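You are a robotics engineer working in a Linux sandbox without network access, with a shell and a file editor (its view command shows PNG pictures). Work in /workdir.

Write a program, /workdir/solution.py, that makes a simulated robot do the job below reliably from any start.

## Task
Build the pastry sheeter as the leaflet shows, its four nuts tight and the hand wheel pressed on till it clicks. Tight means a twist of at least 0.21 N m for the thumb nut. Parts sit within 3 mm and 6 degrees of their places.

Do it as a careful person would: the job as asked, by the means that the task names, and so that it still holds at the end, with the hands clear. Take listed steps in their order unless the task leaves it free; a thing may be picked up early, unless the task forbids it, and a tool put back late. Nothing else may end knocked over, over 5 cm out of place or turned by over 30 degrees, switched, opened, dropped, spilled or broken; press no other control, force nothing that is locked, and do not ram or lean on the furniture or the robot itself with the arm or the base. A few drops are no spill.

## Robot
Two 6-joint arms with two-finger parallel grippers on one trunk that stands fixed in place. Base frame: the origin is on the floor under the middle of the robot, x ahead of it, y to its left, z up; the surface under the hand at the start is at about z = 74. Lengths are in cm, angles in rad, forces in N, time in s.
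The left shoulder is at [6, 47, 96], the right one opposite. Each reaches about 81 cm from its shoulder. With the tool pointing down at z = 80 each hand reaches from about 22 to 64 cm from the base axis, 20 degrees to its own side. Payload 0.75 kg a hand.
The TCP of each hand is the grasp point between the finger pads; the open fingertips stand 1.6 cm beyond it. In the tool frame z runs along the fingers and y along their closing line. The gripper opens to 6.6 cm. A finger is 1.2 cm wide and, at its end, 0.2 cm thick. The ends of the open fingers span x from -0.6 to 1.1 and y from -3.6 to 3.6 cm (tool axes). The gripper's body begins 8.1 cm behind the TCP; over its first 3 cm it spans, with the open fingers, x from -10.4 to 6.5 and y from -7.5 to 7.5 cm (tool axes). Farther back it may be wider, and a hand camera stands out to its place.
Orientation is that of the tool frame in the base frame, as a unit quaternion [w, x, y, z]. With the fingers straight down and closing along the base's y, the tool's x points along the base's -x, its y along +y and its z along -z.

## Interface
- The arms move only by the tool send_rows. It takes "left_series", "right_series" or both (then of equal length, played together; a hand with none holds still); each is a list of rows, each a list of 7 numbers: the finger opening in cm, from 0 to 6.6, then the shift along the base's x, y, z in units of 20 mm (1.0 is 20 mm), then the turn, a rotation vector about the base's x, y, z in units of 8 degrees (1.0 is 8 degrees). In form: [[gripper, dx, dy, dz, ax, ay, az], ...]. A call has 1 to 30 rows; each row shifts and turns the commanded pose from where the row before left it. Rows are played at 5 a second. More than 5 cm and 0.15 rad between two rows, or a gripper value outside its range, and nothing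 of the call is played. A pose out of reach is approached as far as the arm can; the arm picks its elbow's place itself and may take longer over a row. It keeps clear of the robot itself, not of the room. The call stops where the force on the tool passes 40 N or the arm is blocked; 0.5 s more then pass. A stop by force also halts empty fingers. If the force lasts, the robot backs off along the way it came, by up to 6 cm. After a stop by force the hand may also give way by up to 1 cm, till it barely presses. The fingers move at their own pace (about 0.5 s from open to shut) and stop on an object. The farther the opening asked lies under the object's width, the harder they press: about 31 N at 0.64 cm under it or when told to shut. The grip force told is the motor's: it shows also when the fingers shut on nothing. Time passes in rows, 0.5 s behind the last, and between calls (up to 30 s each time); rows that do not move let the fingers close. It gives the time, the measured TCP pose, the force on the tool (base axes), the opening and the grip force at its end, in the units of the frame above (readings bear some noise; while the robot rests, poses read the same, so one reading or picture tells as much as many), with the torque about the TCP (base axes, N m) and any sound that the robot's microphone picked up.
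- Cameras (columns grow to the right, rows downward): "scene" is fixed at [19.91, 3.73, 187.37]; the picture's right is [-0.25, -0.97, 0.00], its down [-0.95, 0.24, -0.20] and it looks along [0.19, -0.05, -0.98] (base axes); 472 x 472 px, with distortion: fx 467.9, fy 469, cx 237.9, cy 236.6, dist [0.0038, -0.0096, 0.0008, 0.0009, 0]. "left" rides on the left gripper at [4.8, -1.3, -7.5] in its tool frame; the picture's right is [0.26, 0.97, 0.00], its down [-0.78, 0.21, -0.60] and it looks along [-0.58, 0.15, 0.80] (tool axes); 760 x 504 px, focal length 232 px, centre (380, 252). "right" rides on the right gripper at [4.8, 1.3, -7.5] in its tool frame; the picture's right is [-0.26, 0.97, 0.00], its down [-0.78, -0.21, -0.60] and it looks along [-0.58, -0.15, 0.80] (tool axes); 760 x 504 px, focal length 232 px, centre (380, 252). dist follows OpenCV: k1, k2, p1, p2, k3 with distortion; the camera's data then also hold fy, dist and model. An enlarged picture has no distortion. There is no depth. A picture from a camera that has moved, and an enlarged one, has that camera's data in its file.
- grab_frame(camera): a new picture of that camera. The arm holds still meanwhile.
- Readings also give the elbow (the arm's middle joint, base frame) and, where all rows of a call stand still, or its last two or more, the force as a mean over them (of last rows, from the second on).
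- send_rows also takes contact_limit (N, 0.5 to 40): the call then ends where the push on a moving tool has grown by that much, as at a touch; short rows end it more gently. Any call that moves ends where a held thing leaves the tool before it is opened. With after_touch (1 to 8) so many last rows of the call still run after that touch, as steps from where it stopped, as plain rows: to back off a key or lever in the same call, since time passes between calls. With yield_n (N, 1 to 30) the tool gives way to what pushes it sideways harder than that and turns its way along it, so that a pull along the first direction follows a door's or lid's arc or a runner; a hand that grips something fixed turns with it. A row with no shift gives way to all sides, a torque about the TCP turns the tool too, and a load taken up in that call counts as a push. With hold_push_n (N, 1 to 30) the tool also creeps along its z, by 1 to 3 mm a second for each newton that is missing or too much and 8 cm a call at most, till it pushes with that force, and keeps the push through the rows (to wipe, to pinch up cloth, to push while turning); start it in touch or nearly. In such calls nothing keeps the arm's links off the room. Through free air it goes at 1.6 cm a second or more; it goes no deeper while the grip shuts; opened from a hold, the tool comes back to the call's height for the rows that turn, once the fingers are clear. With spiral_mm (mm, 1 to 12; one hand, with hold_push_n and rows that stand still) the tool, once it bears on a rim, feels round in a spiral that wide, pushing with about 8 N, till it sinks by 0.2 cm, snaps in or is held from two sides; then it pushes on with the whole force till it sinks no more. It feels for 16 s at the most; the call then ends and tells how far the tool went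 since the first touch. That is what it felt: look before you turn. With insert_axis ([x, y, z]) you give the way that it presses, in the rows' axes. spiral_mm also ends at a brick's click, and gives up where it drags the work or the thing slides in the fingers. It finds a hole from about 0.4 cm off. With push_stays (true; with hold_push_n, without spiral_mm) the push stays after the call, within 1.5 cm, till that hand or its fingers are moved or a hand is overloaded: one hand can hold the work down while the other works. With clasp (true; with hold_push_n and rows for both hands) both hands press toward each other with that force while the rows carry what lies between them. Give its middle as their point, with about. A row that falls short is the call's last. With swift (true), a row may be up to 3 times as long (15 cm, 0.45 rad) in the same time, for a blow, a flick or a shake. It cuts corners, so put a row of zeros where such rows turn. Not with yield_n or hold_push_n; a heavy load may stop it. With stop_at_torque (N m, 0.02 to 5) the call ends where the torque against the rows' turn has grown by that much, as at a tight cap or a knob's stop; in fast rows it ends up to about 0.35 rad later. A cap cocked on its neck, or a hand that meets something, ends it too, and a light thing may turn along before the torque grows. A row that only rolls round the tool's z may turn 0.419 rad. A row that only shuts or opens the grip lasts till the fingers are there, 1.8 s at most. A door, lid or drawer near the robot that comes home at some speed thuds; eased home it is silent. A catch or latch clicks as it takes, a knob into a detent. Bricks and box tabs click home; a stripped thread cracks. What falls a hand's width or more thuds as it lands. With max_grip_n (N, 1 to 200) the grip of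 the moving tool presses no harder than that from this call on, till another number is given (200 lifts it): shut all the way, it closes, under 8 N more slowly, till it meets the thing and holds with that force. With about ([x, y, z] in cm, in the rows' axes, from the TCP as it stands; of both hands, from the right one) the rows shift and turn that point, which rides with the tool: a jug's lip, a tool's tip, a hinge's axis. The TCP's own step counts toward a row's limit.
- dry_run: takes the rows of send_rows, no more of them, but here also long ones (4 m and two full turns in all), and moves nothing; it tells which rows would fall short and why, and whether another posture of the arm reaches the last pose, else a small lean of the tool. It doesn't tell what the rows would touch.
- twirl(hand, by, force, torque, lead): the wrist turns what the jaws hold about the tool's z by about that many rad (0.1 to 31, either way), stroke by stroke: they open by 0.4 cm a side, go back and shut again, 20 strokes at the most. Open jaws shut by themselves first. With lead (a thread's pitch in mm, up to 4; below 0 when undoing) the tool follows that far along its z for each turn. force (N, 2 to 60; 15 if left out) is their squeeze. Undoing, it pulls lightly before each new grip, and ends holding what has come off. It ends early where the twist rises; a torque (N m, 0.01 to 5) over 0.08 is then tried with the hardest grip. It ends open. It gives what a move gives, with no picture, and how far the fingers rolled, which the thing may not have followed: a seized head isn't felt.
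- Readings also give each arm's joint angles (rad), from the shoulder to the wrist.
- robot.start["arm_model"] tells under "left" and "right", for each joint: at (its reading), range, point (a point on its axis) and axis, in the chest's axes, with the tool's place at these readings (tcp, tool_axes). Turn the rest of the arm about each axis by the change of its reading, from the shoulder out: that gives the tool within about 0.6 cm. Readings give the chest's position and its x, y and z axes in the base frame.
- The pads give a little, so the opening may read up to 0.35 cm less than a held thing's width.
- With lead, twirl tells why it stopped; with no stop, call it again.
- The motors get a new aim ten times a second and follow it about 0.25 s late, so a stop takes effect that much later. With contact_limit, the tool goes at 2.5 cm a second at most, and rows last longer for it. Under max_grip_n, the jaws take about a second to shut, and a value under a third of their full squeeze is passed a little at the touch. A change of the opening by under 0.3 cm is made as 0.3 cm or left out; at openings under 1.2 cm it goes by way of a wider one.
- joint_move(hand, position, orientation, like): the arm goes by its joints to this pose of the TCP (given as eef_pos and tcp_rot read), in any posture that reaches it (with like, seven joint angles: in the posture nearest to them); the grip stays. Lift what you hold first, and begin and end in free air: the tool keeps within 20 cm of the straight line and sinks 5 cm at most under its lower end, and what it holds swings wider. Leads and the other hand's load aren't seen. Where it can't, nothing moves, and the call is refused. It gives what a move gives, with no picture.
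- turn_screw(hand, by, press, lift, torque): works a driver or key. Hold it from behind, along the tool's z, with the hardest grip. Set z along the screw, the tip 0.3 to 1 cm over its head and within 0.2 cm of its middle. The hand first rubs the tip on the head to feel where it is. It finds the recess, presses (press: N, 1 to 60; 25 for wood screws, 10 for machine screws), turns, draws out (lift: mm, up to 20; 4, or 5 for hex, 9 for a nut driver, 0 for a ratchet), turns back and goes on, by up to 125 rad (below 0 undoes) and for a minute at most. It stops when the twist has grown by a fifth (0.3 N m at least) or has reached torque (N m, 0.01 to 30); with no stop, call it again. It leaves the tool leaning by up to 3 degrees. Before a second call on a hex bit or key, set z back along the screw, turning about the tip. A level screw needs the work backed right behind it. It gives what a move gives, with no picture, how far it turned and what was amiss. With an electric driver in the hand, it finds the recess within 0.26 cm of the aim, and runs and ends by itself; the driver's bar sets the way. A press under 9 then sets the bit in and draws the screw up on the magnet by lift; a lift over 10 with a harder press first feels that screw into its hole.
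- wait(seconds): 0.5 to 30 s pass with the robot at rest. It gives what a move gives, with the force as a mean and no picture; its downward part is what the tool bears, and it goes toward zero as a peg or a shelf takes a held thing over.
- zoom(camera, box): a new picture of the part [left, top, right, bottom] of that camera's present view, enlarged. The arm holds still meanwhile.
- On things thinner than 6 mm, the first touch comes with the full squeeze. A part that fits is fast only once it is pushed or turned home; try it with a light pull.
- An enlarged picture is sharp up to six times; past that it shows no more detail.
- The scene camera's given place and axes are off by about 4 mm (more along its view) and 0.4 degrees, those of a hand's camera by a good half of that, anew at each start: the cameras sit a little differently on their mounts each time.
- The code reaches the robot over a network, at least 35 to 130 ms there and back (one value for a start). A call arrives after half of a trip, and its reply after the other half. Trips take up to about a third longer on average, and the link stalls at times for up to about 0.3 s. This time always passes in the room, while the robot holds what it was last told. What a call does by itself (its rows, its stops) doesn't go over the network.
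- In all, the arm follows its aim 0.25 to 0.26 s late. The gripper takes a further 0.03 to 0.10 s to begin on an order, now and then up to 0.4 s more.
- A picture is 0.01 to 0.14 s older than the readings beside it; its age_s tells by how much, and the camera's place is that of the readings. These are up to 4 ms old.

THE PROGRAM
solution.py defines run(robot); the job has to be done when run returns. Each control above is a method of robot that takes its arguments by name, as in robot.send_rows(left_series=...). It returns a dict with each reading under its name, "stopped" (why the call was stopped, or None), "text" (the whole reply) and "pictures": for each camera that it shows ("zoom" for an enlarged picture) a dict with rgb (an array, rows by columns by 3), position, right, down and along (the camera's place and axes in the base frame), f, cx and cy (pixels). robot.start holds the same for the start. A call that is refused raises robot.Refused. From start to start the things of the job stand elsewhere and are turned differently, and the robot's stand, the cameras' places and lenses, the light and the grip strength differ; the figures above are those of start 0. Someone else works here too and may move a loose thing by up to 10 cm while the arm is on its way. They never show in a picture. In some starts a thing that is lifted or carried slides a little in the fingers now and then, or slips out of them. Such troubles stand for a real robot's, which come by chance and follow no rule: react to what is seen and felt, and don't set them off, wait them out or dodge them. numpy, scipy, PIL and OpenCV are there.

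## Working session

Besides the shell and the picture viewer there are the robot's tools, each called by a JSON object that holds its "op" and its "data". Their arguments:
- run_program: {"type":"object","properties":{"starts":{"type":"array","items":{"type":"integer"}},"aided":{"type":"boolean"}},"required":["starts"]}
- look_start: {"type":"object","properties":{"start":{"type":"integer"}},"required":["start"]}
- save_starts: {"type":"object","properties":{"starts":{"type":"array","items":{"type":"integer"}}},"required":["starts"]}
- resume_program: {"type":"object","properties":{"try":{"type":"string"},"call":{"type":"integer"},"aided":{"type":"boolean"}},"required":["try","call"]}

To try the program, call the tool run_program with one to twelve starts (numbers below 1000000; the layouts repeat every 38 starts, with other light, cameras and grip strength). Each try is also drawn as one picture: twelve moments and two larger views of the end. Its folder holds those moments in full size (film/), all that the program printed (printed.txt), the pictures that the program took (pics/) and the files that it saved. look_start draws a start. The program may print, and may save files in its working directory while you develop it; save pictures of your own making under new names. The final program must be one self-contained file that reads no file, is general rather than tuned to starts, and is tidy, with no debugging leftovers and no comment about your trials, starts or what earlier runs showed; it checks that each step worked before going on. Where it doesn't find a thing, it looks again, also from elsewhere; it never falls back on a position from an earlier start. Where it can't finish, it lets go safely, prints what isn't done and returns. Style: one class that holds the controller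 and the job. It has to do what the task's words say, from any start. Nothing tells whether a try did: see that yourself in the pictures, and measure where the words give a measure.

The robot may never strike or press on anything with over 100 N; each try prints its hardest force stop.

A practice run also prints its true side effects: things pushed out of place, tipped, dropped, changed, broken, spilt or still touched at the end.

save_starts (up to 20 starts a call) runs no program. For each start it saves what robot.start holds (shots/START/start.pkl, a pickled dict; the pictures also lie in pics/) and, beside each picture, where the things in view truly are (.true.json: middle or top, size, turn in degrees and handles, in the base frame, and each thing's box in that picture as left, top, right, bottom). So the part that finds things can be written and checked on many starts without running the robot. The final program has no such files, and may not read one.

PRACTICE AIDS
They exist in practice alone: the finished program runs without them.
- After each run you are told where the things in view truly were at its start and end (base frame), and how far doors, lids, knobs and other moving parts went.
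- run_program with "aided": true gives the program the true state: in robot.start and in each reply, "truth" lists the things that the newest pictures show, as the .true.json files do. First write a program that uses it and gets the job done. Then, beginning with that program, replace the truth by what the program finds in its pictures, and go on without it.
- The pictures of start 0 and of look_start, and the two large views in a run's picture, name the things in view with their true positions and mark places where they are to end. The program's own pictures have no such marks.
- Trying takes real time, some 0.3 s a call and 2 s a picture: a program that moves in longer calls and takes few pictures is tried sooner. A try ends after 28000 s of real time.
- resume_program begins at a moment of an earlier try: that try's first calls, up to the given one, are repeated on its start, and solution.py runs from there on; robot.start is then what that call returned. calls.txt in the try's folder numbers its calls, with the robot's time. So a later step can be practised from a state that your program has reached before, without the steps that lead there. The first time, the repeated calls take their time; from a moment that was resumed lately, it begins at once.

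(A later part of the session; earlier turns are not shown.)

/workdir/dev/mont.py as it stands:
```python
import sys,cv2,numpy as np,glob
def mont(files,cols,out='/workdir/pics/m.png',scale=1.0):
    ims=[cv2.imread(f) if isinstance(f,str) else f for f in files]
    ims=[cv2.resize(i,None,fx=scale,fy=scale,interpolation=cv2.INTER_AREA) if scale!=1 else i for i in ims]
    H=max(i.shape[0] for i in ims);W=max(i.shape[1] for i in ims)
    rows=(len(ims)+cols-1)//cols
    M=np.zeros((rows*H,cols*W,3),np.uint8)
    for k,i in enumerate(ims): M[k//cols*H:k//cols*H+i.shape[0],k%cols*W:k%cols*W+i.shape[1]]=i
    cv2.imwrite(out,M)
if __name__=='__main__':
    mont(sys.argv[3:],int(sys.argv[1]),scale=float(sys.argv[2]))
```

```bash
cd /workdir && cat src/h_job.py
```

```text
    # ------------------------------------------------------------ handling a part

    def make_room(self, hand):
        for other in self.hands:
            if other is not hand and not other.part:
                self.park(other)

    def lose(self, part, why):
        """Forget a part that is not where it should be."""
        self.misses.append((part.kind.name, part.pose[:2, 3]))
        if not part.unsure or part.kind.name not in self.lost:
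            self.lost[part.kind.name] = part.pose[:2, 3]
        self.forget(part)
        raise RuntimeError(f"the {part.kind.name} {why}")

    def sight(self, hand, part, span):
        """Measure a part that rests, or that the other hand holds, from close by."""
        view, shape = self.close_view(hand, part, span + 0.7), part.kind.shape
        if self.holder(part):
            found = locate(view, shape, part.pose[None], span, doubt(2, 0.4))
            if found.score < part.kind.sure - 0.08:
                raise RuntimeError(f"the {part.kind.name} is not to be seen in the other hand")
        else:
            headings = (0,) if span < 2 else range(0, 360, 12) if part.kind is WHEEL else (0, -6, 6)
            found = locate(view, shape, poses_round(part.pose, headings), span, ANYHOW if part.stray else LEVEL)
            if span > 2 and (part.unsure or found.score < part.kind.sure + 0.05):
                middle, found.score = carry(part.pose, shape.bounds[:1, :3])[0], found.score + 0.04
                other = self.make_out(view, part.kind, middle, 3.0, [part], [found] * part.unsure)
                if other.score > max(found.score, part.kind.sure + 0.05):
                    found, part.stray = other, True
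            if found.score < part.kind.sure - (0 if span > 2 else 0.06):
                self.lose(part, "is not where it was")
        if span >= 1 and part.stray:
            found.pose = tell_apart(view, part.kind, found)
        part.pose = min(found.pose @ part.kind.alike, key=lambda pose: apart(pose, part.pose)[1])
        part.unsure, part.doubt = False, 0.0

    def grips(self, hand, grasp):
        return max(grasp.width - 0.6 if grasp.square is None else 0, 0.5) < self.width(hand) < grasp.width + 0.6

    def feel(self, hand):
        """Measure how the part lies in the fingers."""
        part, grasp = hand.part, hand.grasp
        if not self.grips(hand, grasp):
            raise RuntimeError(f"the {part.kind.name} is not in the fingers")
        part.pose = self.held_pose(hand)
        holds = inverse(np.array([grasp.pose] + [grasp.square] * (grasp.square is not None)))
        for span, tilts, margin in ((0.9, [0, -7, 7], 0.04), (2.5, range(-35, 36, 7), 0), (2.5, range(-98, 99, 7), -0.06)):
            poses = self.tool(hand) @ shift(*PAD) @ turn(1, tilts)[:, None] @ shift(*-PAD) @ holds
            corners = carry(poses, part.kind.shape.corners).reshape(-1, 3)
            view = self.aimed_at(self.hand_view(hand, corners, span + 0.3), part)
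            prior = doubt((0.8, 6, 0.8), (0.6, 0.1, 0.6), view.tool) if grasp.square is None else doubt(10, 0.6)
            found = locate(view, part.kind.shape, poses.reshape(-1, 4, 4), span, prior, view.tool[:3, ::2].T)
            if found.score > part.kind.sure + margin:
                hand.grasp = Record(**{**vars(grasp), "pose": inverse(found.pose) @ view.tool, "cost": 0.0})
                part.pose = found.pose
                return
        raise RuntimeError(f"the {part.kind.name} lies oddly in the fingers")

    def pick(self, hand, part, pose, grasp):
        """Take a part from where it rests, or from the other hand; pose is the one that the grasp refers to.

        If the part lies otherwise than was thought, it is left for a new choice of grasp.
        """
        part.pose, giver = pose, self.holder(part)
        way = -(pose @ grasp.pose)[:3, 2] if giver else UP
        self.make_room(hand)
        self.set_jaws(hand, spread_for(grasp, 1.2))
        self.travel(hand, lifted(pose @ grasp.pose, 5.0, way))
        hand.way_out = way
        self.sight(hand, part, 1.0 if giver else 3.0)
        if not giver and (self.claim_seat(part) or (np.array(apart(pose, part.pose)) > (1.5, 8)).any()):
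            return
        if apart(pose, part.pose)[1] > 90:
            giver.grasp.pose, giver.grasp.final = inverse(part.pose) @ self.tool(giver), False
            raise RuntimeError(f"the {part.kind.name} is the other way round")
        self.slide(hand, lifted(part.pose @ grasp.pose, 2.6, way), learn=True)
        self.sight(hand, part, 0.6)
        tool = part.pose @ grasp.pose
        self.settle(hand, lifted(tool, 2.0, way), 0.12, way)
        self.slide(hand, lifted(tool, 0.5, way))
        if apart(self.tool(hand), tool)[0] > 1.1:
            raise RuntimeError(f"the fingers do not get round the {part.kind.name}")
        self.settle(hand, tool, 0.1, way)
        if grasp.sink:
            self.slide(hand, lifted(tool, -grasp.sink))
        self.set_jaws(hand, 0.0)
        if not self.grips(hand, grasp):
            self.set_jaws(hand, spread_for(grasp, 1.2))
            if not giver:
                self.lose(part, "was not between the fingers")
            raise RuntimeError(f"the fingers missed the {part.kind.name}")
        hand.part, hand.grasp = part, Record(**{**vars(grasp), "pose": inverse(part.pose) @ self.tool(hand)})
        hand.way_out = UP
        if giver:
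            self.let_go(giver, -self.tool(giver)[:3, 2], 5.0, 1.2)
        else:
            self.lift(hand)
        self.feel(hand)

    def lift(self, hand):
        """Raise the part that has just been gripped.  What the arm cannot raise from there is left lying."""
        start, moment = self.tool(hand), moments(self.joints(hand), hand.part.kind.mass)[0]
        self.slide(hand, lifted(start, 3.0), 1.5)
        if self.height_over(hand, start) < 1.0 and moment > FULL_MOMENT - 5:
            hand.strength = moment - 1
            self.slide(hand, start)
            self.let_go(hand, UP, 4.0, 1.2)
            raise RuntimeError(f"the {hand.side} arm is too weak at this reach")

    def let_go(self, hand, way, rise, slack):
        tool, grasp = self.tool(hand), hand.grasp
        hand.part = hand.grasp = None
        self.set_jaws(hand, spread_for(grasp, slack))
        self.slide(hand, lifted(tool, rise, way), 1.5)

    def set_down(self, hand, spot, measure=True):
        """Put the held part on the table."""
        self.make_room(hand)
        part, pose = hand.part, spot.pose
        self.travel(hand, lifted(pose @ hand.grasp.pose, 3.0))
        if measure:
            self.feel(hand)
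        tool = lifted(pose @ hand.grasp.pose, max(spot.fall - 0.3, 0))
        self.slide(hand, lifted(tool, 0.6), learn=measure)
        self.slide(hand, lifted(tool, 0.05))
        part.pose, part.unsure = pose, not (measure and hand.grasp.final)
        part.stray = part.unsure or pose[2, 2] < 0.9
        part.relays += 1
        self.let_go(hand, UP, 4.0, 0.6)

    def put_away(self, hand, measure=True):
        """Put the held part on the table, as upright as its grasp allows."""
        way = approach(hand, hand.grasp, self.resting_site(hand.part))
        if way.pose is None:
            raise RuntimeError(f"the {hand.part.kind.name} cannot be put down")
        self.set_down(hand, way, measure)

    def nudge(self, part):
        """Push a part that cannot be gripped where it lies with the fingertips."""
        push = self.plan_nudge(part)
        if push is None:
            self.lose(part, "is out of reach")
        hand = push.hand
        self.make_room(hand)
        self.set_jaws(hand, 0.0)
        self.travel(hand, lifted(push.tool, 3.0))
        self.settle(hand, lifted(push.tool, 2.0), 0.2)
        self.slide(hand, lifted(push.tool, 0.5))
        self.settle(hand, push.tool, 0.1)
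        self.slide(hand, lifted(push.tool, push.reach, push.way), 0.5)
        part.pose, part.relays = lifted(part.pose, push.distance, push.way), part.relays + 1
        part.stray, part.unsure, part.doubt = True, True, 3.0
        self.slide(hand, lifted(self.tool(hand), 4.0, UP - 0.15 * push.way))

    def hand_over(self, hand, meeting):
        self.make_room(hand)
        self.travel(hand, meeting.pose @ hand.grasp.pose)
        self.feel(hand)
        hand.part.relays += 1
        self.pick(meeting.taker, hand.part, hand.part.pose @ meeting.turn, meeting.take)

    # ------------------------------------------------------------ mounting a part

    def line_up(self, hand, seat):
        """Bring the held part to just before its seat; returns the tool's pose for the part seated, and the fall."""
        self.make_room(hand)
        place = self.seat_site(seat, self.world())
        way = approach(hand, hand.grasp, place)
        if way.pose is None:
            raise RuntimeError(f"the {seat.kind.name} cannot be brought to its seat")
        local = inverse(self.base) @ way.pose
        self.travel(hand, lifted(way.pose @ hand.grasp.pose, seat.entry + 1.5, place.way))
        hand.way_out = place.way
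        for _ in range(3):
            base = self.sight_base(hand, 0.3, doubt((0.05, 0.05, 0.06), 0.025))
            if base.score < 0.2 and base.seen > 100:
                self.knocked = True
                raise RuntimeError("the base is not where it was")
            self.feel(hand)
            tool = base.pose @ local @ hand.grasp.pose
            error = step_between(self.tool(hand), tool)
            self.slide(hand, lifted(tool, seat.entry + 0.8, place.way), learn=True)
            if length(np.cross(error[3:], place.way)) < 0.4 and length(error[:3]) < 0.04:
                break
        self.settle(hand, lifted(tool, seat.entry + 0.25, place.way), way=place.way)
        return tool, way.fall

    def height_over(self, hand, tool):
        return (self.tool(hand) - tool)[:3, 3] @ hand.way_out

    def lower(self, hand, tool, seat, end):
        """Move the held part along its pins to a height over its seat, feeling for the holes where it bears.

        A part that had to be felt in, or that is small enough to give way in the fingers, is then looked at.
        """
        part, seated, searches = hand.part, tool @ inverse(hand.grasp.pose), 0
        while self.height_over(hand, tool) > end + 0.2:
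            height = self.height_over(hand, tool)
            goal = max(height - (0.9 if height > seat.entry - 2 else 2.5), end - 0.1)
            self.slide(hand, lifted(tool, goal), 0.6)
            if self.height_over(hand, tool) > goal + 0.3:
                if self.height_over(hand, tool) < min(end + 0.8, seat.fall + 0.3):
                    break
                if searches == 3:
                    raise RuntimeError(f"the {part.kind.name} does not go on")
                self.seek(hand, UP)
                searches += 1
        if searches or part.kind is NUT:
            self.feel(hand)
            miss = step_between(seated, part.pose)
            if length(miss[3:5]) > (0.25 if part.kind is NUT else 0.45) or miss[5] > max(seat.entry - 0.25, 0.35):
                raise RuntimeError(f"the {part.kind.name} has missed its pins")

    def insert(self, hand, seat):
        """Lower the held part over its pins, and let go.  If it slips out just there, it may still be seated."""
        part, pose = hand.part, self.base @ seat.pose
        try:
            tool, fall = self.line_up(hand, seat)
            self.lower(hand, tool, seat, fall)
        except RuntimeError:
            if self.width(hand) > 0.5 or length((self.held_pose(hand) - pose)[:2, 3]) > 0.7:
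                raise
        rise = max(4.0, seat.entry + 1 + (pose - self.held_pose(hand))[2, 3])
        part.pose, part.seat = pose, seat
        self.let_go(hand, UP, rise, 0.6)
        self.check_seated(hand, part)

    def press_on(self, hand, seat):
        """Push the held wheel onto the axle until it clicks, and try it with a light pull."""
        wheel = hand.part
        tool, _ = self.line_up(hand, seat)
        self.slide(hand, lifted(tool, seat.entry - 0.3, hand.way_out), 0.6)
        for force in (10, 20, 26, 30, 30):
            self.seek(hand, hand.way_out, force if self.height_over(hand, tool) < seat.entry - 0.6 else min(force, 16))
            if re.search(r"heard:.*(snap|click)", self.reading["text"]):
                break
        else:
            raise RuntimeError("the hand wheel does not click")
        self.slide(hand, lifted(self.tool(hand), np.clip(-self.height_over(hand, tool), 0.1, 0.3), hand.way_out))
        self.feel(hand)
        wheel.seat, wheel.fast = seat, True
        self.let_go(hand, -self.tool(hand)[:3, 2], 4.0, 0.6)

    def claim_seat(self, part):
        """Count a loose part as mounted if it lies on a seat."""
        for seat in self.open_seats(part.kind):
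            if self.is_on(seat, part.pose):
                part.pose, part.seat = self.base @ seat.pose, seat
        return part.seat

    def check_seated(self, hand, part):
        """A part that is not seen to lie on its seat counts as loose again, and is looked at once more."""
        seat = part.seat
        poses = lifted(part.pose, np.arange(0, seat.entry + 0.5, 0.5))
        view = self.aimed_at(self.hand_view(hand, carry(poses[[0, -1]], part.kind.shape.corners).reshape(-1, 3)), part)
        found = max(self.fit_on(view, seat), locate(view, part.kind.shape, poses, 0.3, doubt(3, 0.4)),
                    key=lambda found: found.score)
        if found.score < part.kind.sure:
            self.lose(part, "is not to be seen on its seat")
        if not self.is_on(seat, found.pose, 0.4):
            part.pose, part.seat, part.stray, part.doubt = found.pose, None, True, 3.0 * (found.score < 0.65)

    def mount(self, seat):
        """Bring a part to its seat, by way of another grasp if need be."""
        for _ in range(14):
            held = [hand.part for hand in self.hands if hand.part]
            if not (held or self.part_on(seat)):
                self.search(seat.kind)
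            if self.part_on(seat):
                return
            parts = [part for part in self.loose() if part.kind is seat.kind]
            parts = held or [part for part in parts if part.stray] or parts
            plan = self.plan(parts, seat) if parts[0].kind is seat.kind else None
            if plan is None and not held and parts[0].relays < 5:
                plan = least(self.picks(parts[0], self.world(), 1, self.resting_site(parts[0])))
            if plan is None and held:
                self.put_away(self.holder(held[0]))
            elif plan is None:
                self.nudge(parts[0])
            elif not held:
                self.pick(plan.hand, plan.part, plan.pose, plan.grasp)
            elif plan.meeting and plan.meeting.taker:
                self.hand_over(plan.hand, plan.meeting)
            elif plan.meeting:
                self.set_down(plan.hand, plan.meeting)
            elif seat.kind is WHEEL:
                self.press_on(plan.hand, seat)
            else:
                self.insert(plan.hand, seat)
        raise RuntimeError(f"the {seat.kind.name} does not get to its place")

    def fetch_ahead(self):
        """Bring nearer the parts that the growing machine would put out of reach."""
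        for part in self.loose():
            seat = [seat for seat in SEATS if seat.kind is part.kind][-1]
            if part.kind.stand or self.pick_cost(part, self.machine_before(seat)) <= self.pick_cost(part, self.world()) + 4:
                continue
            for _ in range(4):
                plan = self.plan([part], seat, ahead=True)
                if plan and self.holder(part):
                    self.set_down(plan.hand, plan.meeting)
                    break
                if plan:
                    self.pick(plan.hand, part, plan.pose, plan.grasp)
            if self.holder(part):
                self.put_away(self.holder(part))

    # ------------------------------------------------------------ tightening a nut

    def thread_left(self, hand, nut):
        """Measure a nut on its post; returns how far it has still to go."""
        foot = self.base @ lifted(nut.seat.pose, -THREAD_LENGTH)
        found = locate(self.close_view(hand, nut), NUT.shape, lifted(foot, np.arange(0, 1.5, 0.3)), 0.3,
                       doubt((3, 3, 20), (0.1, 0.1, 1)))
        if found.score < 0.3:
            self.lose(nut, "is not on its post")
        nut.pose = shift(*found.pose[:2, 3], max(found.pose[2, 3], foot[2, 3]))
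        return nut.pose[2, 3] - foot[2, 3]

    def swing(self, stroke, nut, start, end):
        """Move the hand about the nut's axis between two angles of a stroke, following the thread."""
        angles = np.linspace(start, end, int(abs(end - start) / 0.28) + 2)[1:]
        tools = nut.pose @ spin(2, -angles) @ stroke.grasp
        tools[:, 2, 3] -= PITCH * angles / (2 * np.pi)
        self.follow(stroke.hand, self.posture(stroke.hand, tools))

    def screw(self, stroke, nut, twists, step):
        """Turn the gripped nut through a stroke, noting the twists, until it is tight or the fingers slip on it.

        Returns the angle and the highest twist that was reached, over the wrist's own friction.
        """
        hand, angle, peak = stroke.hand, 0.0, 0.0
        while angle < stroke.arc and peak < TIGHT:
            idle = np.clip(np.median(twists[:20]), 0.02, 0.12)
            goal = min(angle + (0.1 if max(twists[-3:]) > idle + 0.12 else step), stroke.arc)
            self.swing(stroke, nut, angle, goal)
            angle, tool = goal, self.tool(hand)
            twists.append(tool[:3, 2] @ self.reading[hand.side + "_wrist_torque"] / tool[2, 2])
            peak = max(peak, np.mean(twists[-stroke.samples:]) - idle)
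            if length((tool @ inverse(stroke.grasp) - nut.pose)[:2, 3]) > 0.4:
                break
        return angle, peak

    def tighten(self, nut):
        """Run a nut down its thread, stroke by stroke, until it is tight."""
        foot = shift(*nut.pose[:2, 3], TABLE + THREAD_FOOT)
        nut.pose, twists = lifted(foot, THREAD_LENGTH), [0.08]
        world = self.world(without=[nut])
        stroke = max((best_stroke(hand, foot, world) for hand in self.hands), key=lambda stroke: stroke.worth)
        if not stroke.worth:
            raise RuntimeError("no hand can turn the nut")
        hand, near_misses = stroke.hand, 0
        self.make_room(hand)
        self.set_jaws(hand, NUT_OPENING)
        self.travel(hand, lifted(nut.pose @ stroke.grasp, 3.0))
        left = self.thread_left(hand, nut)
        self.settle(hand, lifted(nut.pose @ stroke.grasp, 1.8), 0.15)
        for _ in range(int(70 / stroke.arc)):
            self.settle(hand, nut.pose @ stroke.grasp, 0.12)
            self.set_jaws(hand, 0.0, 32)
            angle, peak = self.screw(stroke, nut, twists, 1.1 if left > 0.36 else 0.4)
            self.set_jaws(hand, NUT_OPENING)
            left = self.thread_left(hand, nut)
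            near_misses += peak > LEAST_TIGHT and left < 0.28
            if left < 0.28 and (peak >= TIGHT or near_misses >= 3):
                nut.fast = True
                self.slide(hand, lifted(self.tool(hand), 4.0), 1.5)
                return
            self.swing(stroke, nut, angle, 0.0)
        raise RuntimeError("a thumb nut does not get tight")

    # ------------------------------------------------------------ the job

    def recover(self):
        """Let go of what is stuck, draw the hands back, take stock of what they hold, and look at everything again."""
        for hand in self.hands:
            if hand.part and (self.width(hand) < 0.5 or hand.stops > 2):
                self.lost[hand.part.kind.name] = self.held_pose(hand)[:2, 3]
                self.forget(hand.part)
                hand.part = hand.grasp = None
            if not (hand.part or hand.opening):
                self.set_jaws(hand, self.width(hand) + 1.2)
        for hand in sorted(self.hands, key=lambda hand: bool(hand.part)):
            if self.tool(hand)[2, 3] < 98:
                self.slide(hand, lifted(self.tool(hand), 4.0, hand.way_out))
            hand.way_out = UP
        for hand in self.hands:
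            try:
                if hand.part:
                    self.feel(hand)
            except RuntimeError:
                self.put_away(hand, measure=False)
        if self.parts:
            self.survey()
        for hand in self.hands:
            self.take_command(hand, TABLE)

    def persist(self, step, *arguments):
        """Do a step, and try again after each trouble."""
        for attempt in range(12):
            try:
                if attempt:
                    self.recover()
                return step(*arguments)
            except (RuntimeError, ValueError, self.robot.Refused) as trouble:
                reason = trouble
                print("Trouble:", reason)
        raise RuntimeError(reason)

    def part_on(self, seat):
        return next((part for part in self.parts if part.seat is seat), None)

    def done(self, seat):
        return self.part_on(seat) and (seat.kind is not NUT or self.part_on(seat).fast)

    def complete(self, seat):
        self.mount(seat)
        if not self.done(seat):
            self.tighten(self.part_on(seat))

    def get_ready(self):
        self.base, self.parts = None, []
        self.wake()
        self.find_base()
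        self.calibrate()
        self.survey()
        self.map_scenery()

    def stand_back(self):
        """Put down what the hands hold, and fold the arms away."""
        for hand in self.hands:
            if hand.part:
                self.put_away(hand, measure=False)
        for hand in self.hands:
            self.park(hand)

    def build(self):
        try:
            self.persist(self.get_ready)
            self.persist(self.fetch_ahead)
            for seat in SEATS:
                self.persist(self.complete, seat)
            print("The sheeter is built.")
        except (RuntimeError, LookupError) as trouble:
            print(f"Giving up: {trouble}.  Not done:", ", ".join(s.kind.name for s in SEATS if not self.done(s)))
            with suppress(RuntimeError):
                self.recover()
        with suppress(RuntimeError):
            self.persist(self.stand_back)


def run(robot):
    Sheeter(robot).build()
```

```bash
cd /workdir && cat dev/mock.py; cat dev/main_flow.py; cat dev/main_drop.py
```

```text
from tplan import *
import job
job.joint_play=lambda *a:(np.zeros(6),np.zeros(6))
def nm(k): return k.name[:2]+k.name.split()[-1][:2]
def desc(g):
    z=g.pose[:3,2]; return '%+.1f/%+.0f%s'%(carry(g.pose,PAD[None])[0,0],np.degrees(np.arcsin(np.clip(z[0] if abs(z[1])<.05 else np.hypot(*z[:2]),-1,1))),('*' if abs(g.pose[0,1])>.7 else '')+('' if g.final else '~'))
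class Mock(Sheeter):
    def joints(s,h): return h.aim.copy()
    def width(s,h): return h.grasp.width if h.part else h.opening
    def send(s,h,aims,**k):
        A=np.array(aims); d=joints_for(h.side,tool_at(h.side,A))[1]; s.dmax=max(s.dmax,d.max()); s.calls+=(len(A)+29)//30; s.rows+=len(A)
        if (A<JOINT_LIMITS[0]-.25).any() or (A>JOINT_LIMITS[1]+.12).any(): s.out.append('LIM%s'%np.flatnonzero(((A<JOINT_LIMITS[0]-.25)|(A>JOINT_LIMITS[1]+.12)).any(0)))
        h.aim=A[-1]
    def seek(s,h,way,force=6): s.reading={'text':'heard: snap'}
    def grips(s,*a): return True
    def sight(s,h,part,span): part.unsure=False
    def feel(s,h):
        g=h.grasp
        if g.square is not None and SQUARE: h.grasp=Record(**{**vars(g),'pose':g.square})
        h.grasp.cost=0.0; h.part.pose=s.tool(h)@inverse(h.grasp.pose)
    def sight_base(s,*a): return Record(pose=s.base,score=1,seen=200)
    def check_seated(s,*a): pass
    def survey(s):
        for h in s.hands: s.park(h)
    def search(s,k): pass
    def lose(s,part,why): raise RuntimeError(why+" (%.0f,%.0f)"%tuple(part.pose[:2,3]))
    def take_command(s,*a): pass
    def pick(s,h,part,pose,g):
        s.out.append('%s%s%s'%('>A' if s.holder(part) else '',h.side[0],desc(g))); super().pick(h,part,pose,g)
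    def set_down(s,h,spot,*a,**k): s.out.append('>T(%.0f,%.0f%s)'%(*spot.pose[:2,3],'' if spot.pose[2,2]>.9 else ' r%.0f'%np.degrees(np.arccos(spot.pose[2,2])))); super().set_down(h,spot,*a,**k)
    def nudge(s,part):
        a=part.pose[:2,3]; super().nudge(part); s.out.append('NUDGE(%.0f,%.0f)+(%.0f,%.0f)'%(*a,*(part.pose[:2,3]-a))); part.doubt=0.0; s.cost=max(s.cost,40)
    def line_up(s,h,seat):
        t,f=super().line_up(h,seat); z=(t@inverse(h.grasp.pose))[:3,2]@(s.base@seat.pose)[:3,2]
        if z<.999 and (seat.kind is BED or seat.kind is GUIDE): s.out.append('tilt%.0f'%np.degrees(np.arccos(z)))
        return t,f
    def plan(s,*a,**k):
        p=super().plan(*a,**k)
        if p: s.cost=max(s.cost,p.cost)
        return p
    def tighten(s,nut):
        foot=shift(*nut.pose[:2,3],TABLE+THREAD_FOOT); world=join(*(moved(sh,T) for sh,T in s.standing() if T is not nut.pose))
        st=max((best_stroke(h,foot,world) for h in s.hands),key=lambda x:x.worth)
        if not st.worth: raise RuntimeError('no stroke')
        lean=np.degrees(np.arccos(-st.grasp[2,2]))
        if lean>15 or st.arc<1: s.out.append('STROKE%.0f/%.1f'%(lean,st.arc)); s.cost=max(s.cost,15)
        nut.fast=True
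SQUARE=True
def make(n):
    S=load(n%100); rng=np.random.default_rng(n); S.__class__=Mock
    for h in S.hands:
        h.offsets=np.radians(rng.normal(size=6)*(.4,.4,.4,2.3,2.3,2.3))*(n>=100); h.aim=S.posture(h,S.parking(h))
    for p in S.parts: p.fast=False; p.relays=0; p.stray=False
    small=[p for p in S.parts if p.kind.stand is None and p.kind is not BRIDGE]
    kinds=[k for k in (NUT,WHEEL,GUIDE,BLACK,RED,WHITE) for _ in range(k.count-sum(p.kind is k for p in S.parts))]
    if n>=100:
        for i in rng.choice(len(small),4,replace=False): S.forget(small[i]); kinds.append(small[i].kind)
    for k in kinds:
        P=S.free_spots(k,np.eye(4)); d=np.min([length((P[:,:3,3]-x)[:,:2],axis=1) for x in SHOULDER.values()],0)
        P=P[(d<69)&(P[:,0,3]>25)&(P[:,1,3]<S.base[1,3]+20)&(P[:,1,3]>S.base[1,3]-45)]
        S.parts.append(Record(kind=k,pose=P[rng.integers(len(P))]@turn(2,rng.uniform(-5,5)),seat=None,doubt=0.0,unsure=False,stray=False,fast=False,relays=0))
    S.calls=S.rows=0; return S
def step(S,name,f,*a):
    S.out=[]; S.cost=0; S.dmax=0; t=time.time(); ok=True
    try: f(*a)
    except RuntimeError as e:
        S.out.append('FAIL '+str(e)[:40]); ok=False
        for h in S.hands: h.part=h.grasp=None; h.aim=S.posture(h,S.parking(h))
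    t=time.time()-t
    if not ok or '@' in name or S.cost>SHOW or S.dmax>59.3 or t>15 or any(x.startswith('LIM') for x in S.out): S.lines.append('%s c%.0f %s%s%s'%(name,S.cost,' '.join(S.out[:7]+S.out[7:][-1:]),' d%.1f'%S.dmax if S.dmax>58.9 else '',' %.0fs'%t if t>8 else ''))
    return ok
import os
FALL=float(os.environ.get('FALL',0)); SHOW=float(os.environ.get('SHOW',18))
def simulate(n):
    rng=np.random.default_rng(n+7); S=make(n); S.lines=[]; t0=time.time(); good=step(S,'ahead',S.fetch_ahead)
    for i,seat in enumerate(SEATS):
        tag=''
        if FALL and rng.random()<FALL:
            p=next(p for p in S.loose() if p.kind is seat.kind); St=p.kind.stances[len(p.kind.stances)>1:]; st=St[rng.integers(len(St))]
            o=p.pose[:2,3]; S.forget(p); P=S.free_spots(p.kind,st); S.parts.append(p); P=P[np.argsort(length(P[:,:2,3]-o-rng.normal(size=2)*4,axis=1))[:60]]
            p.pose=P[rng.integers(len(P))]; p.stray=p.unsure=True
            if p.kind is WHEEL: p.pose=resting_poses(WHEEL,p.pose[:3,3],0,height_map(sketch()))[30+rng.integers(30)]
            tag='@r%.0f(%.0f,%.0f)'%(np.degrees(np.arccos(st[2,2])),*p.pose[:2,3])
        if not step(S,'%d%s'%(i,nm(seat.kind))+tag,S.complete,seat):
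            good=False; p=S.part_on(seat) or next(p for p in S.parts if p.kind is seat.kind and not p.seat); p.seat=seat; p.pose=S.base@seat.pose
    import resource; return '%d %s %.0fs %dM (%.0f,%.0f)%.0f: %s'%(n,'ok' if good else 'BAD',time.time()-t0,resource.getrusage(0).ru_maxrss//1024,*S.base[:2,3],np.degrees(np.arctan2(*S.base[1::-1,0])),' | '.join(S.lines))
if __name__=='__main__':
    from multiprocessing import Pool
    cv2.setNumThreads(1)
    ns=[n for a in sys.argv[1:] for n in (range(int(a.split('-')[0]),int(a.split('-')[-1])+1))]
    with Pool(2) as P:
        for l in P.imap(simulate,ns): print(l,flush=True)
import os; os.environ['OMP_NUM_THREADS']=os.environ['OPENBLAS_NUM_THREADS']='1'
import sys; sys.path.insert(0,'/workdir/dev')
from wrap import *
def run(robot):
    s,resumed=begin(robot)
    if resumed: s.get_ready=s.fetch_ahead=lambda:None
    try: s.build(); save(s,'end'); s.log('DONE cpu %.0f'%time.process_time())
    except Exception: traceback.print_exc(file=sys.stdout); s.log('FAILED cpu %.0f'%time.process_time())
import os; os.environ['OMP_NUM_THREADS']=os.environ['OPENBLAS_NUM_THREADS']='1'
import sys; sys.path.insert(0,'/workdir/dev')
from wrap import *
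P_DROP=0.45
class Dropper(Dev):
    due=None
    def send(s,hand,aims,**k):
        who=[f.name for f in traceback.extract_stack()]
        if hand.part and s.due is not None and ('travel' in who or who[-4]=='pick' and 'slide' in who) and 'recover' not in who:
            if len(aims)>s.due:
                n,s.due=s.due,None
                if n: super().send(hand,aims[:n])
                s.log('INJECT',hand.part.kind.name,(s.held_pose(hand)[:3,3]-(0,0,74)).round(),'base',carry(inverse(s.base),s.held_pose(hand)[None,:3,3])[0].round())
                hand.opening=min(6.6,s.width(hand)+.7); super().send(hand,[hand.aim]*2); s.set_jaws(hand,0.0); super().send(hand,[hand.aim]*4)
                raise RuntimeError('injected')
            s.due-=len(aims)
        super().send(hand,aims,**k)
def run(robot):
    s,resumed=begin(robot); s.__class__=Dropper; rng=np.random.default_rng(int(time.time()*1e3)%10**6)
    try:
        s.get_ready(); s.persist(s.fetch_ahead)
        for seat in SEATS[:13]+SEATS[17:]+SEATS[13:17]:
            s.due=int(3+rng.exponential(14)) if rng.random()<P_DROP else None
            try: s.persist(s.mount,seat)
            except (RuntimeError,LookupError) as e:
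                s.log('FAILED seat',seat.kind.name,repr(e))
                if seat.kind.name not in('dough guide','hand wheel') or any(h.part for h in s.hands): raise
        save(s,'end'); s.log('DONE cpu %.0f'%time.process_time())
    except Exception: traceback.print_exc(file=sys.stdout); s.log('FAILED cpu %.0f'%time.process_time())
```

```bash
cd /workdir && cat dev/tplan.py; cat src/f_looking.py
```

```text
import sys,pickle,time,json,glob; sys.path.insert(0,'/workdir/dev')
from job import *
def load(s):
    import os
    f=f'/tmp/lay{s}.pkl'
    if not os.path.exists(f):
        S=load0(s); pickle.dump((S.base,S.bare,[(KINDS.index(p.kind) if 0 else [k.name for k in KINDS].index(p.kind.name),p.pose) for p in S.parts]),open(f,'wb'))
    S=Sheeter(Record(start=pickle.load(open(f'/workdir/shots/{s}/start.pkl','rb')))); S.base,S.bare,P=pickle.load(open(f,'rb'))
    S.parts=[Record(kind=KINDS[k],pose=T,seat=None,doubt=0.0,unsure=False) for k,T in P]; S.stands=[(p.kind.stand,p.pose) for p in S.parts if p.kind.stand]
    behind=np.abs(GROUND[0,:,1]-S.base[1,3])<25
    for h in S.hands: h.far_edge=max(FAR_EDGE,np.percentile((GROUND[...,0]*S.bare).max(0)[behind],10)-2)
    S.map_scenery()
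    for p in S.parts: p.doubt=0.0
    return S
def load0(s):
    st=pickle.load(open(f'/workdir/shots/{s}/start.pkl','rb')); S=Sheeter(Record(start=st))
    tr=json.load(open(f'/workdir/shots/{s}/pics/000_scene.true.json'))['things']
    key={'black':BLACK,'red ':RED,'white':WHITE,'long-':LONG_ROLLER,'short':SHORT_ROLLER,'bed':BED,'guide':GUIDE,'bridge':BRIDGE,'nut':NUT,'wheel':WHEEL}
    S.base=shift(*tr[0]['centre'][:2],74)@turn(2,tr[0]['yaw'])
    for t in tr[1:]:
        k=next((v for n,v in key.items() if n in t['name']),None)
        if k is None: continue
        yaw=t['yaw']+(90 if k.name.endswith(('block','guide','roller')) else 0)
        T=shift(*t['centre'][:2],74)@k.stances[0]@turn(2,yaw)
        S.parts.append(Record(kind=k,pose=T,seat=None,doubt=0.0,unsure=False))
        if k.stand: S.stands.append((k.stand,T))
    p=st['pictures']['scene']; v=make_view(cv2.resize(p['rgb'],None,fx=3,fy=3),p['f']*3,(p['cx']*3,p['cy']*3),camera_pose(p))
    for f in glob.glob(f'/workdir/runs/0*_start{s}/scene.pkl')[-1:]: v=make_view(*pickle.load(open(f,'rb')))
    table,S.bare=counter_top(v)
    if not any(q.kind is WHEEL for q in S.parts):
        F=find(v,WHEEL,shift(0,0,74),1,table,np.ones(S.bare.shape,bool))
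        if F and F[0].score>.4: S.parts.append(Record(kind=WHEEL,pose=upright(F[0].pose,74),seat=None,doubt=0.0,unsure=False))
    F=find(v,BASE,shift(0,0,74),1,table,np.ones(S.bare.shape,bool)); E=shift(*(S.base-F[0].pose)[:2,3],0) if F else np.eye(4); v.pose=E@v.pose
    for q in S.parts:
        if q.kind is WHEEL: q.pose=E@q.pose
    free=np.ones(S.bare.shape,bool)
    for sh,T in S.standing(): free[cv2.dilate(footprint(sh,T).astype(np.uint8),np.ones((9,9)))>0]=False
    n=4-sum(q.kind is NUT for q in S.parts); table,_=counter_top(v)
    for f in find(v,NUT,shift(0,0,74),n,table,free):
        if f.score>.42: S.parts.append(Record(kind=NUT,pose=upright(f.pose,74),seat=None,doubt=0.0,unsure=False))
    S.map_table(v); return S
def desc(g):
    z=g.pose[:3,2]; return '%+.1f/%+.0f%s'%(carry(g.pose,PAD[None])[0,0],np.degrees(np.arcsin(z[0] if abs(z[1])<.01 else np.hypot(*z[:2]))),'*' if g.width==5.4 else '')
if __name__=='__main__':
  for s in map(int,sys.argv[1:]):
    S=load(s); out=[]; t0=time.time()
    for seat in SEATS:
        parts=[p for p in S.parts if p.kind is seat.kind and p.seat is None]
        if not parts: continue
        t=time.time(); P=S.plan(parts,seat)
        if P is None: out.append(seat.kind.name.split()[-1][:3].upper()+':NONE'); P=Record(part=parts[0])
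        else:
            m=P.meeting; h,g=(m.taker,m.take) if m and m.taker else (P.hand,P.grasp); a=approach(h,g,S.seat_site(seat))
            if P.cost>7 or a.fall>2.5: out.append('%s %.0f %s%s%s%s'%(seat.kind.name[:2]+seat.kind.name.split()[-1][:2],P.cost,P.hand.side[0],desc(P.grasp),(' >%s%s%s'%('A' if m.taker else 'T',h.side[0],desc(g)) if m else ''),' f%.1f'%a.fall if a.fall else ''))
        P.part.pose=S.base@seat.pose; P.part.seat=seat
    print(s,'%.0fs'%(time.time()-t0),' | '.join(out),flush=True)

    # ------------------------------------------------------------ looking

    def zoom(self, camera, centre, half):
        """An enlarged picture round a pixel; half is half its height, and it is kept inside the picture."""
        size = self.lenses[camera].size
        half = size / size[1] * min(half, size[1] / 2)
        centre = np.clip(centre, half, size - half)
        box_corners = np.rint(np.r_[centre - half, centre + half]).astype(int).tolist()
        return self.robot.zoom(camera=camera, box=box_corners)["pictures"]["zoom"]

    def scene_view(self):
        """The work area as one picture, put together from enlarged pieces."""
        whole = self.robot.grab_frame(camera="scene")["pictures"]["scene"]
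        lens, pose = self.lenses["scene"], camera_pose(whole)
        grid = np.array(list(product(*(np.linspace(*span, 30) for span in WORK_AREA), (TABLE,))))
        places = pixels(lens, carry(inverse(pose), grid))
        places = places[((places > 0) & (places < lens.size)).all(1)]
        coarse = cv2.resize(whole["rgb"], None, fx=3, fy=3).astype(np.float32)
        canvas = coarse.copy()
        third = lens.size[1] / 3
        for cell in np.unique(places // third, axis=0):
            piece = self.zoom("scene", (cell + 0.5) * third, third / 2 + 4)
            scale = 3 * lens.focal / piece["f"]
            offset = 3 * lens.centre - 0.5 - scale * (np.array([piece["cx"], piece["cy"]]) - 0.5)
            warp = np.c_[scale * np.eye(2), offset], canvas.shape[1::-1]
            fine = cv2.warpAffine(piece["rgb"].astype(np.float32), *warp)
            covered = cv2.warpAffine(np.ones(piece["rgb"].shape[:2], np.float32), *warp) > 0.999
            canvas[covered] = fine[covered] * np.median((coarse[covered] + 1) / (fine[covered] + 1), 0)
        view = make_view(canvas, 3 * lens.focal, 3 * lens.centre, self.scene_error @ pose)
        view.hand = None
        return view

    def hand_view(self, hand, points=None, margin=1.5):
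        """A picture from a hand's camera, enlarged to the points if any are given."""
        lens = self.lenses[hand.side]
        centre, half = lens.centre, lens.size[1]
        if points is not None:
            local = carry(inverse(self.tool(hand) @ hand.mount @ hand.skew), points)
            pad = margin * lens.focal / np.maximum(local[:, 2:], 3)
            low, high = (np.clip(pixels(lens, local) + sign * pad, 0, lens.size) for sign in (-1, 1))
            centre = (low.min(0) + high.max(0)) / 2
            half = max(90, *((high.max(0) - low.min(0)) / 2 * lens.size[1] / lens.size))
        picture = self.zoom(hand.side, centre, half)
        joints = joints_for(hand.side, camera_pose(picture) @ inverse(hand.mount), 60.5)[0]
        tool = tool_at(hand.side, joints + hand.offsets)
        view = make_view(picture["rgb"], picture["f"], (picture["cx"], picture["cy"]),
                         tool @ hand.mount @ hand.skew)
        view.hand, view.joints, view.tool = hand, joints, tool
        return view

    def aimed_at(self, view, part=None):
        """The view with everything but the given part, or the base, standing in the way."""
        things = [(other.kind.shape, other.pose) for other in self.parts if other is not part and not self.holder(other)]
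        if part is not None and self.base is not None:
            things.append((BASE.shape, self.base))
        for hand in self.hands:
            fingers = gripper(round(self.width(hand), 1))
            if hand is view.hand:
                fingers = sketch(planes=fingers.planes[-4:] - (0, 0, 0, 0.15), bounds=fingers.bounds[-4:])
            things.append((fingers, self.tool(hand)))
            if hand.part and hand.part is not part:
                things.append((hand.part.kind.shape, self.held_pose(hand)))
        view.blockers = join(*(moved(shape, inverse(view.pose) @ pose) for shape, pose in things))
        return view

    def close_view(self, hand, part, margin=1.5):
        return self.aimed_at(self.hand_view(hand, carry(part.pose, part.kind.shape.corners), margin), part)

    def spot(self, view):
        """Add the parts that the view shows and that are not known yet."""
        table, _ = counter_top(view)
        for sought in KINDS[1:]:
            alike = (LONG_ROLLER, SHORT_ROLLER) if sought is SHORT_ROLLER else (sought,)
            wanted = [k for k in alike for _ in range(k.count - sum(part.kind is k for part in self.parts))]
            if not wanted or sought is LONG_ROLLER:
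                continue
            free = ~np.any([self.scenery] + [footprint(*thing) for thing in self.standing(stands=False)], 0)
            self.aimed_at(view, sought)
            stray, places = any(k.name in self.lost for k in wanted), []
            fits = [(upright(found.pose @ inverse(stance), TABLE) @ stance,
                     found.score - sum(self.distrust(k, found.pose) for k in alike))
                    for stance in sought.stances[:None if stray else 1]
                    for found in find(view, sought, shift(0, 0, TABLE) @ stance, len(wanted) + 2, table, free)]
            for pose, score in sorted(fits, key=lambda both: -both[1]):
                if len(places) < len(wanted) and all(length(pose[:2, 3] - other[:2, 3]) > 2 for other, _ in places):
                    places.append((pose, score))
            if wanted[0] is LONG_ROLLER:
                places = [(max(pose @ turn(2, [0, 180]), key=lambda end: stub_evidence(view, end)), score)
                          for pose, score in places]
                places.sort(key=lambda place: -stub_evidence(view, place[0]))
            for k, (pose, score) in zip(wanted, places):
                self.note(k, pose, score, stray)

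    def distrust(self, part, pose):
        """What a match loses for lying in the scenery, or where the part was sought in vain."""
        misses = sum(name == part.name and length(pose[:2, 3] - place) < 2 for name, place in self.misses)
        return 0.1 * misses + 0.17 * self.scenery[cell_of(pose[:3, 3])]

    def open_seats(self, part):
        return [seat for seat in SEATS if seat.kind is part and part is not WHEEL and not self.part_on(seat)]

    def fit_on(self, view, seat):
        """Fit a part where it belongs; being there counts in its favour."""
        found = fit(view, seat.kind.shape, self.base @ seat.pose, doubt(0.7, 0.07), (7, 4, 3))
        found.score += 0.08 * self.is_on(seat, found.pose) * (found.score > seat.kind.sure)
        return found

    def is_on(self, seat, pose, play=0.3, height=0.25):
        """Whether a part in a pose lies on its seat: both its ends within the play, and level."""
        local, reach = inverse(self.base @ seat.pose) @ pose, seat.kind.shape.corners[:16, 0].max()
        aside = length(local[:2, 3]) + reach * abs(local[1, 0]) * (seat.kind is not NUT) / 2
        rolls = seat.kind is LONG_ROLLER or seat.kind is SHORT_ROLLER
        level = abs(local[2, 0]) < 0.04 if rolls else local[2, 2] > np.cos(np.radians(5))
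        return aside < play and -0.3 < local[2, 3] < height and level and (seat.kind is not LONG_ROLLER or local[0, 0] > 0)

    def make_out(self, view, part, centre, radius, without=(), rivals=()):
        """Fit a part that has come to rest near a point, in any stance and on anything; rivals are fits to beat."""
        heights, image = height_map(self.world(without=without)), from_above(view, TABLE)
        bare = image[image.any(-1) & (heights == TABLE) & ~self.scenery]
        poses = resting_poses(part, centre, radius, heights)
        poses += [pose for _, pose in self.stands if on_stand(part, pose) and length(pose[:3, 3] - centre) < radius + 4
                  and all(apart(pose, other.pose)[0] > 3 for other in self.parts)]
        fits = [*rivals, *fits_near(view, part.shape, poses, 0.85, ANYHOW, tries=24, pitch=0.4),
                *(self.fit_on(view, seat) for seat in self.open_seats(part))]
        for found in fits:
            found.score *= credit(part.shape, found.seen)
            if len(bare):
                tone = np.percentile(bare, 70, 0) * (1.3 if part.colour == "black" else 1)
                found.score *= np.sqrt(colour_match(view, part, found.pose, tone, ["steel", "wood", "green"]))
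            found.score -= self.distrust(part, found.pose)
        return max(fits, key=lambda found: found.score)

    def note(self, part, pose, score, stray):
        """Add a part to the known ones.  A stray one may lie in any way, and is to be looked at closely."""
        self.parts.append(Record(kind=part, pose=pose, seat=None, fast=False, relays=0, stray=stray, unsure=stray,
                                 doubt=20 * max(0.0, (0.6 if stray else 0.5) - score)))

    def overview(self):
        for hand in self.hands:
            self.park(hand)
        return self.scene_view()

    def find_base(self):
        view = self.overview()
        table, bare = counter_top(view)
        bases = find(view, BASE, shift(0, 0, TABLE), 1, table, np.ones(bare.shape, bool))
        if not bases:
            raise RuntimeError("the base is not to be seen")
        self.base = upright(bases[0].pose, TABLE)

    def find_machine(self):
        """Look whether a knock has shifted the machine, first from afar and then from close by."""
        shape = join(BASE.shape, *(moved(part.kind.shape, part.seat.pose) for part in self.parts if part.seat))
        self.shift_machine(locate(self.overview(), shape, poses_round(self.base, range(-36, 37, 4)), 7.0, LEVEL), 0.8)
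        hand = self.hands_near(self.base[:3, 3])[0]
        self.look_from_above(hand, self.base[:3, 3] + 4 * UP)
        self.shift_machine(self.sight_base(hand, 1.5, LEVEL), 0.2)
        self.knocked = False

    def shift_machine(self, found, least_shift):
        pose = upright(found.pose, TABLE)
        if found.score > 0.35 and np.dot(apart(pose, self.base), (1, 0.15)) > least_shift:
            for part in self.parts:
                part.pose = pose @ inverse(self.base) @ part.pose if part.seat else part.pose
            self.base = pose

    def survey(self):
        """Look over the whole table, forget the parts that are gone from their places, and find the missing ones."""
        if self.knocked:
            self.find_machine()
        view = self.overview()
        table, _ = counter_top(view)
        for part in [part for part in self.loose() if part.unsure or not part.stray]:
            found = recognise(self.aimed_at(view, part), part.kind, part.pose, table)
            view.blockers = sketch()
            if found.score < 0.25 and found.seen > 0.6 * len(visible_edges(view, part.kind.shape, part.pose).points):
                self.forget(part)
        self.spot(view)
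        self.map_table(view)

    def search(self, sought):
        """If a part of a kind is missing or doubtful, look for it with the hands' cameras, from where it was lost."""
        doubtful = [part for part in self.loose() if part.kind is sought and part.doubt > 2][:1]
        for part in doubtful:
            self.forget(part)
        if sum(part.kind is sought for part in self.parts) == sought.count:
            return
        origin, best, enough = self.lost.get(sought.name, self.base[:2, 3]), Record(score=0.0), sought.sure + 0.15
        grid = sorted(product((26, 41, 56), range(-54, 52, 15)), key=lambda place: length(place - origin))
        for rank, place in product((0, 1), [part.pose[:2, 3] for part in doubtful] + [origin] + grid):
            target, half = np.r_[place, TABLE + 2], 10 + sought.shape.bounds[0, 3]
            hand = self.hands_near(target)[rank]
            if self.look_from_above(hand, target):
                view = self.aimed_at(self.hand_view(hand, target + rectangle((-half, half), (-half, half), 0)), sought)
                rivals = [locate(view, sought.shape, part.pose[None], 2.0, ANYHOW) for part in doubtful]
                best = max(best, self.make_out(view, sought, target, 9.0, (), rivals), key=lambda found: found.score)
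                if best.score > enough:
                    self.note(sought, best.pose, 1.0, True)
                    return self.claim_seat(self.parts[-1])
                enough = max(enough - 0.03, sought.sure + 0.07)
        raise LookupError(f"a {sought.name} is nowhere to be seen")

    def hands_near(self, point):
        return sorted(self.hands, key=lambda hand: length(point - SHOULDER[hand.side]))

    def look_from_above(self, hand, target):
        """Bring a hand's camera close over a point; False if the arm cannot."""
        tools, distances = vantages(hand, target)
        if len(tools):
            self.make_room(hand)
            self.travel(hand, tools[np.argmin(distances + strain(hand, tools))], 4.0)
        return len(tools) > 0

    def loose(self):
        return [part for part in self.parts if not (part.seat or self.holder(part))]

    def forget(self, part):
        self.parts = [other for other in self.parts if other is not part]

    def map_table(self, view):
        """Note the stands, and where the table is bare or only hidden by a known part."""
        known = [pose[:2, 3] for _, pose in self.stands]
        self.stands += [(part.kind.stand, part.pose) for part in self.parts if on_stand(part.kind, part.pose)
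                        and all(length(part.pose[:2, 3] - place) > 3 for place in known)]
        covered = np.any([footprint(*thing, view.pose[:3, 3]) for thing in self.standing()], 0)
        bare = counter_top(view)[1] | cv2.dilate(covered.astype(np.uint8), np.ones((13, 13)))
        self.bare = cv2.morphologyEx(bare, cv2.MORPH_CLOSE, np.ones((7, 7))) > 0
        behind = np.abs(GROUND[0, :, 1] - self.base[1, 3]) < 25
        for hand in self.hands:
            hand.far_edge = max(FAR_EDGE, np.percentile((GROUND[..., 0] * self.bare).max(0)[behind], 10) - 2)

    def map_scenery(self):
        """Note the wide stretches that show neither the table nor the job's things; the hands keep above them."""
        other = cv2.morphologyEx(np.uint8(~self.bare), cv2.MORPH_CLOSE, np.ones((25, 25)))
        self.scenery = cv2.morphologyEx(np.pad(other, 60, "edge"), cv2.MORPH_OPEN, np.ones((61, 61)))[60:-60, 60:-60] > 0
        for hand in self.hands:
            hand.floor = TABLE + 2.5 * self.scenery
        for part in self.parts:
            part.doubt += 20 * self.distrust(part.kind, part.pose)

    # ------------------------------------------------------------ calibrating

    def lookouts(self, hand, target):
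        """The vantages of a point from which a hand learns the most about its arm."""
        tools, distance = vantages(hand, target)
        joints = joints_for(hand.side, tools)[0]
        errors = 1e-3 * np.diag(ARM_ERRORS)
        cameras = tool_at(hand.side, joints[:, None] + errors[:, :6]) @ hand.mount @ [to_pose(e[6:]) for e in errors]
        motions = shift(*-target) @ cameras @ inverse(tools @ hand.mount)[:, None] @ shift(*target)
        effects = 1e3 * np.c_[20 * motions[..., (2, 0, 1), (1, 2, 0)], motions[..., :3, 3]]
        effects = np.concatenate([effects, np.tile(np.eye(6)[2:5], (len(tools), 1, 1))], 1)
        gains = effects @ effects.transpose(0, 2, 1) / (0.03 * (distance / 25) ** 2)[:, None, None] ** 2
        chosen = []
        for _ in range(5):
            chosen.append(np.argmax(np.linalg.slogdet(np.eye(15) + gains[chosen].sum(0) + gains)[1]))
        return tools[sorted(chosen, key=lambda k: joints[k, 5])]

    def sight_base(self, hand, span, prior):
        """Fit the base in a hand's picture; what the picture says of the camera's place comes with it."""
        view = self.aimed_at(self.hand_view(hand, carry(self.base, BASE.shape.corners), span + 1))
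        found = locate(view, BASE.shape, poses_round(self.base, (0, -4, 4) if span > 2 else (0,)), span, prior)
        found.view, found.seen_as = view, inverse(view.pose) @ found.pose
        return found

    def adjust(self):
        """Find the joint offsets, the cameras' skew and the base's place that explain all sightings best."""
        floor = inverse(doubt(0.06, 0.03))
        sightings = [(k, hand, found, np.linalg.cholesky(inverse(inverse(found.weight) + floor)).T)
                     for k, hand in enumerate(self.hands) for found in hand.sightings]

        def unpack(x):
            return x[:24].reshape(2, 12) * ARM_ERRORS, nudged(self.base, np.r_[0, 0, x[24] / 10, x[25:], 0])

        def misfit(x):
            arms, base = unpack(x)
            errors = [root @ step_between(base, tool_at(hand.side, found.view.joints + arms[k, :6]) @ hand.mount
                                          @ to_pose(arms[k, 6:]) @ found.seen_as) for k, hand, found, root in sightings]
            return np.r_[np.ravel(errors), x[:24], x[24:] / 3]

        solution = least_squares(misfit, np.zeros(27), loss="soft_l1", f_scale=2.0)
        arms, self.base = unpack(solution.x)
        for hand, arm in zip(self.hands, arms):
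            hand.offsets, hand.skew = arm[:6], to_pose(arm[6:])
        return np.sqrt((solution.fun[:-27].reshape(-1, 6) ** 2).mean(1))

    def calibrate(self):
        """Let each arm look at the base from several postures, and learn where its tool truly is."""
        first_guess = self.base
        for hand in self.hands:
            hand.sightings = []
        for hand in self.hands_near(self.base[:3, 3]):
            for tool in self.lookouts(hand, self.base[:3, 3] + 4 * UP):
                self.travel(hand, tool, 4.0)
                found = self.sight_base(hand, 5.0 if len(hand.sightings) < 2 else 2.0, doubt(5, 3))
                if found.score > 0.3:
                    hand.sightings.append(found)
                    misfits = self.adjust()
            self.park(hand)
            if len(hand.sightings) < 3 or np.median(misfits) > 3:
                raise RuntimeError("the sightings of the base do not agree")
        self.scene_error = shift(*(self.base - first_guess)[:3, 3]) @ self.scene_error
        self.base = max(self.base @ turn(2, [0, 180]), key=self.base_evidence)
        for hand in self.hands:
            hand.sightings = []

    def base_evidence(self, base):
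        fits = (fit(found.view, BASE.shape, found.pose @ inverse(self.base) @ base, doubt(0.3, 0.1), (3,))
                for hand in self.hands for found in hand.sightings)
        return sum(found.score for found in fits)
```

```bash
cd /workdir && python3 dev/mont.py 3 1.0 shots/22/pics/*scene.png shots/32/pics/*scene.png shots/25/pics/*scene.png shots/30/pics/*scene.png shots/23/pics/*scene.png shots/29/pics/*scene.png
```

```text
(no output)
```

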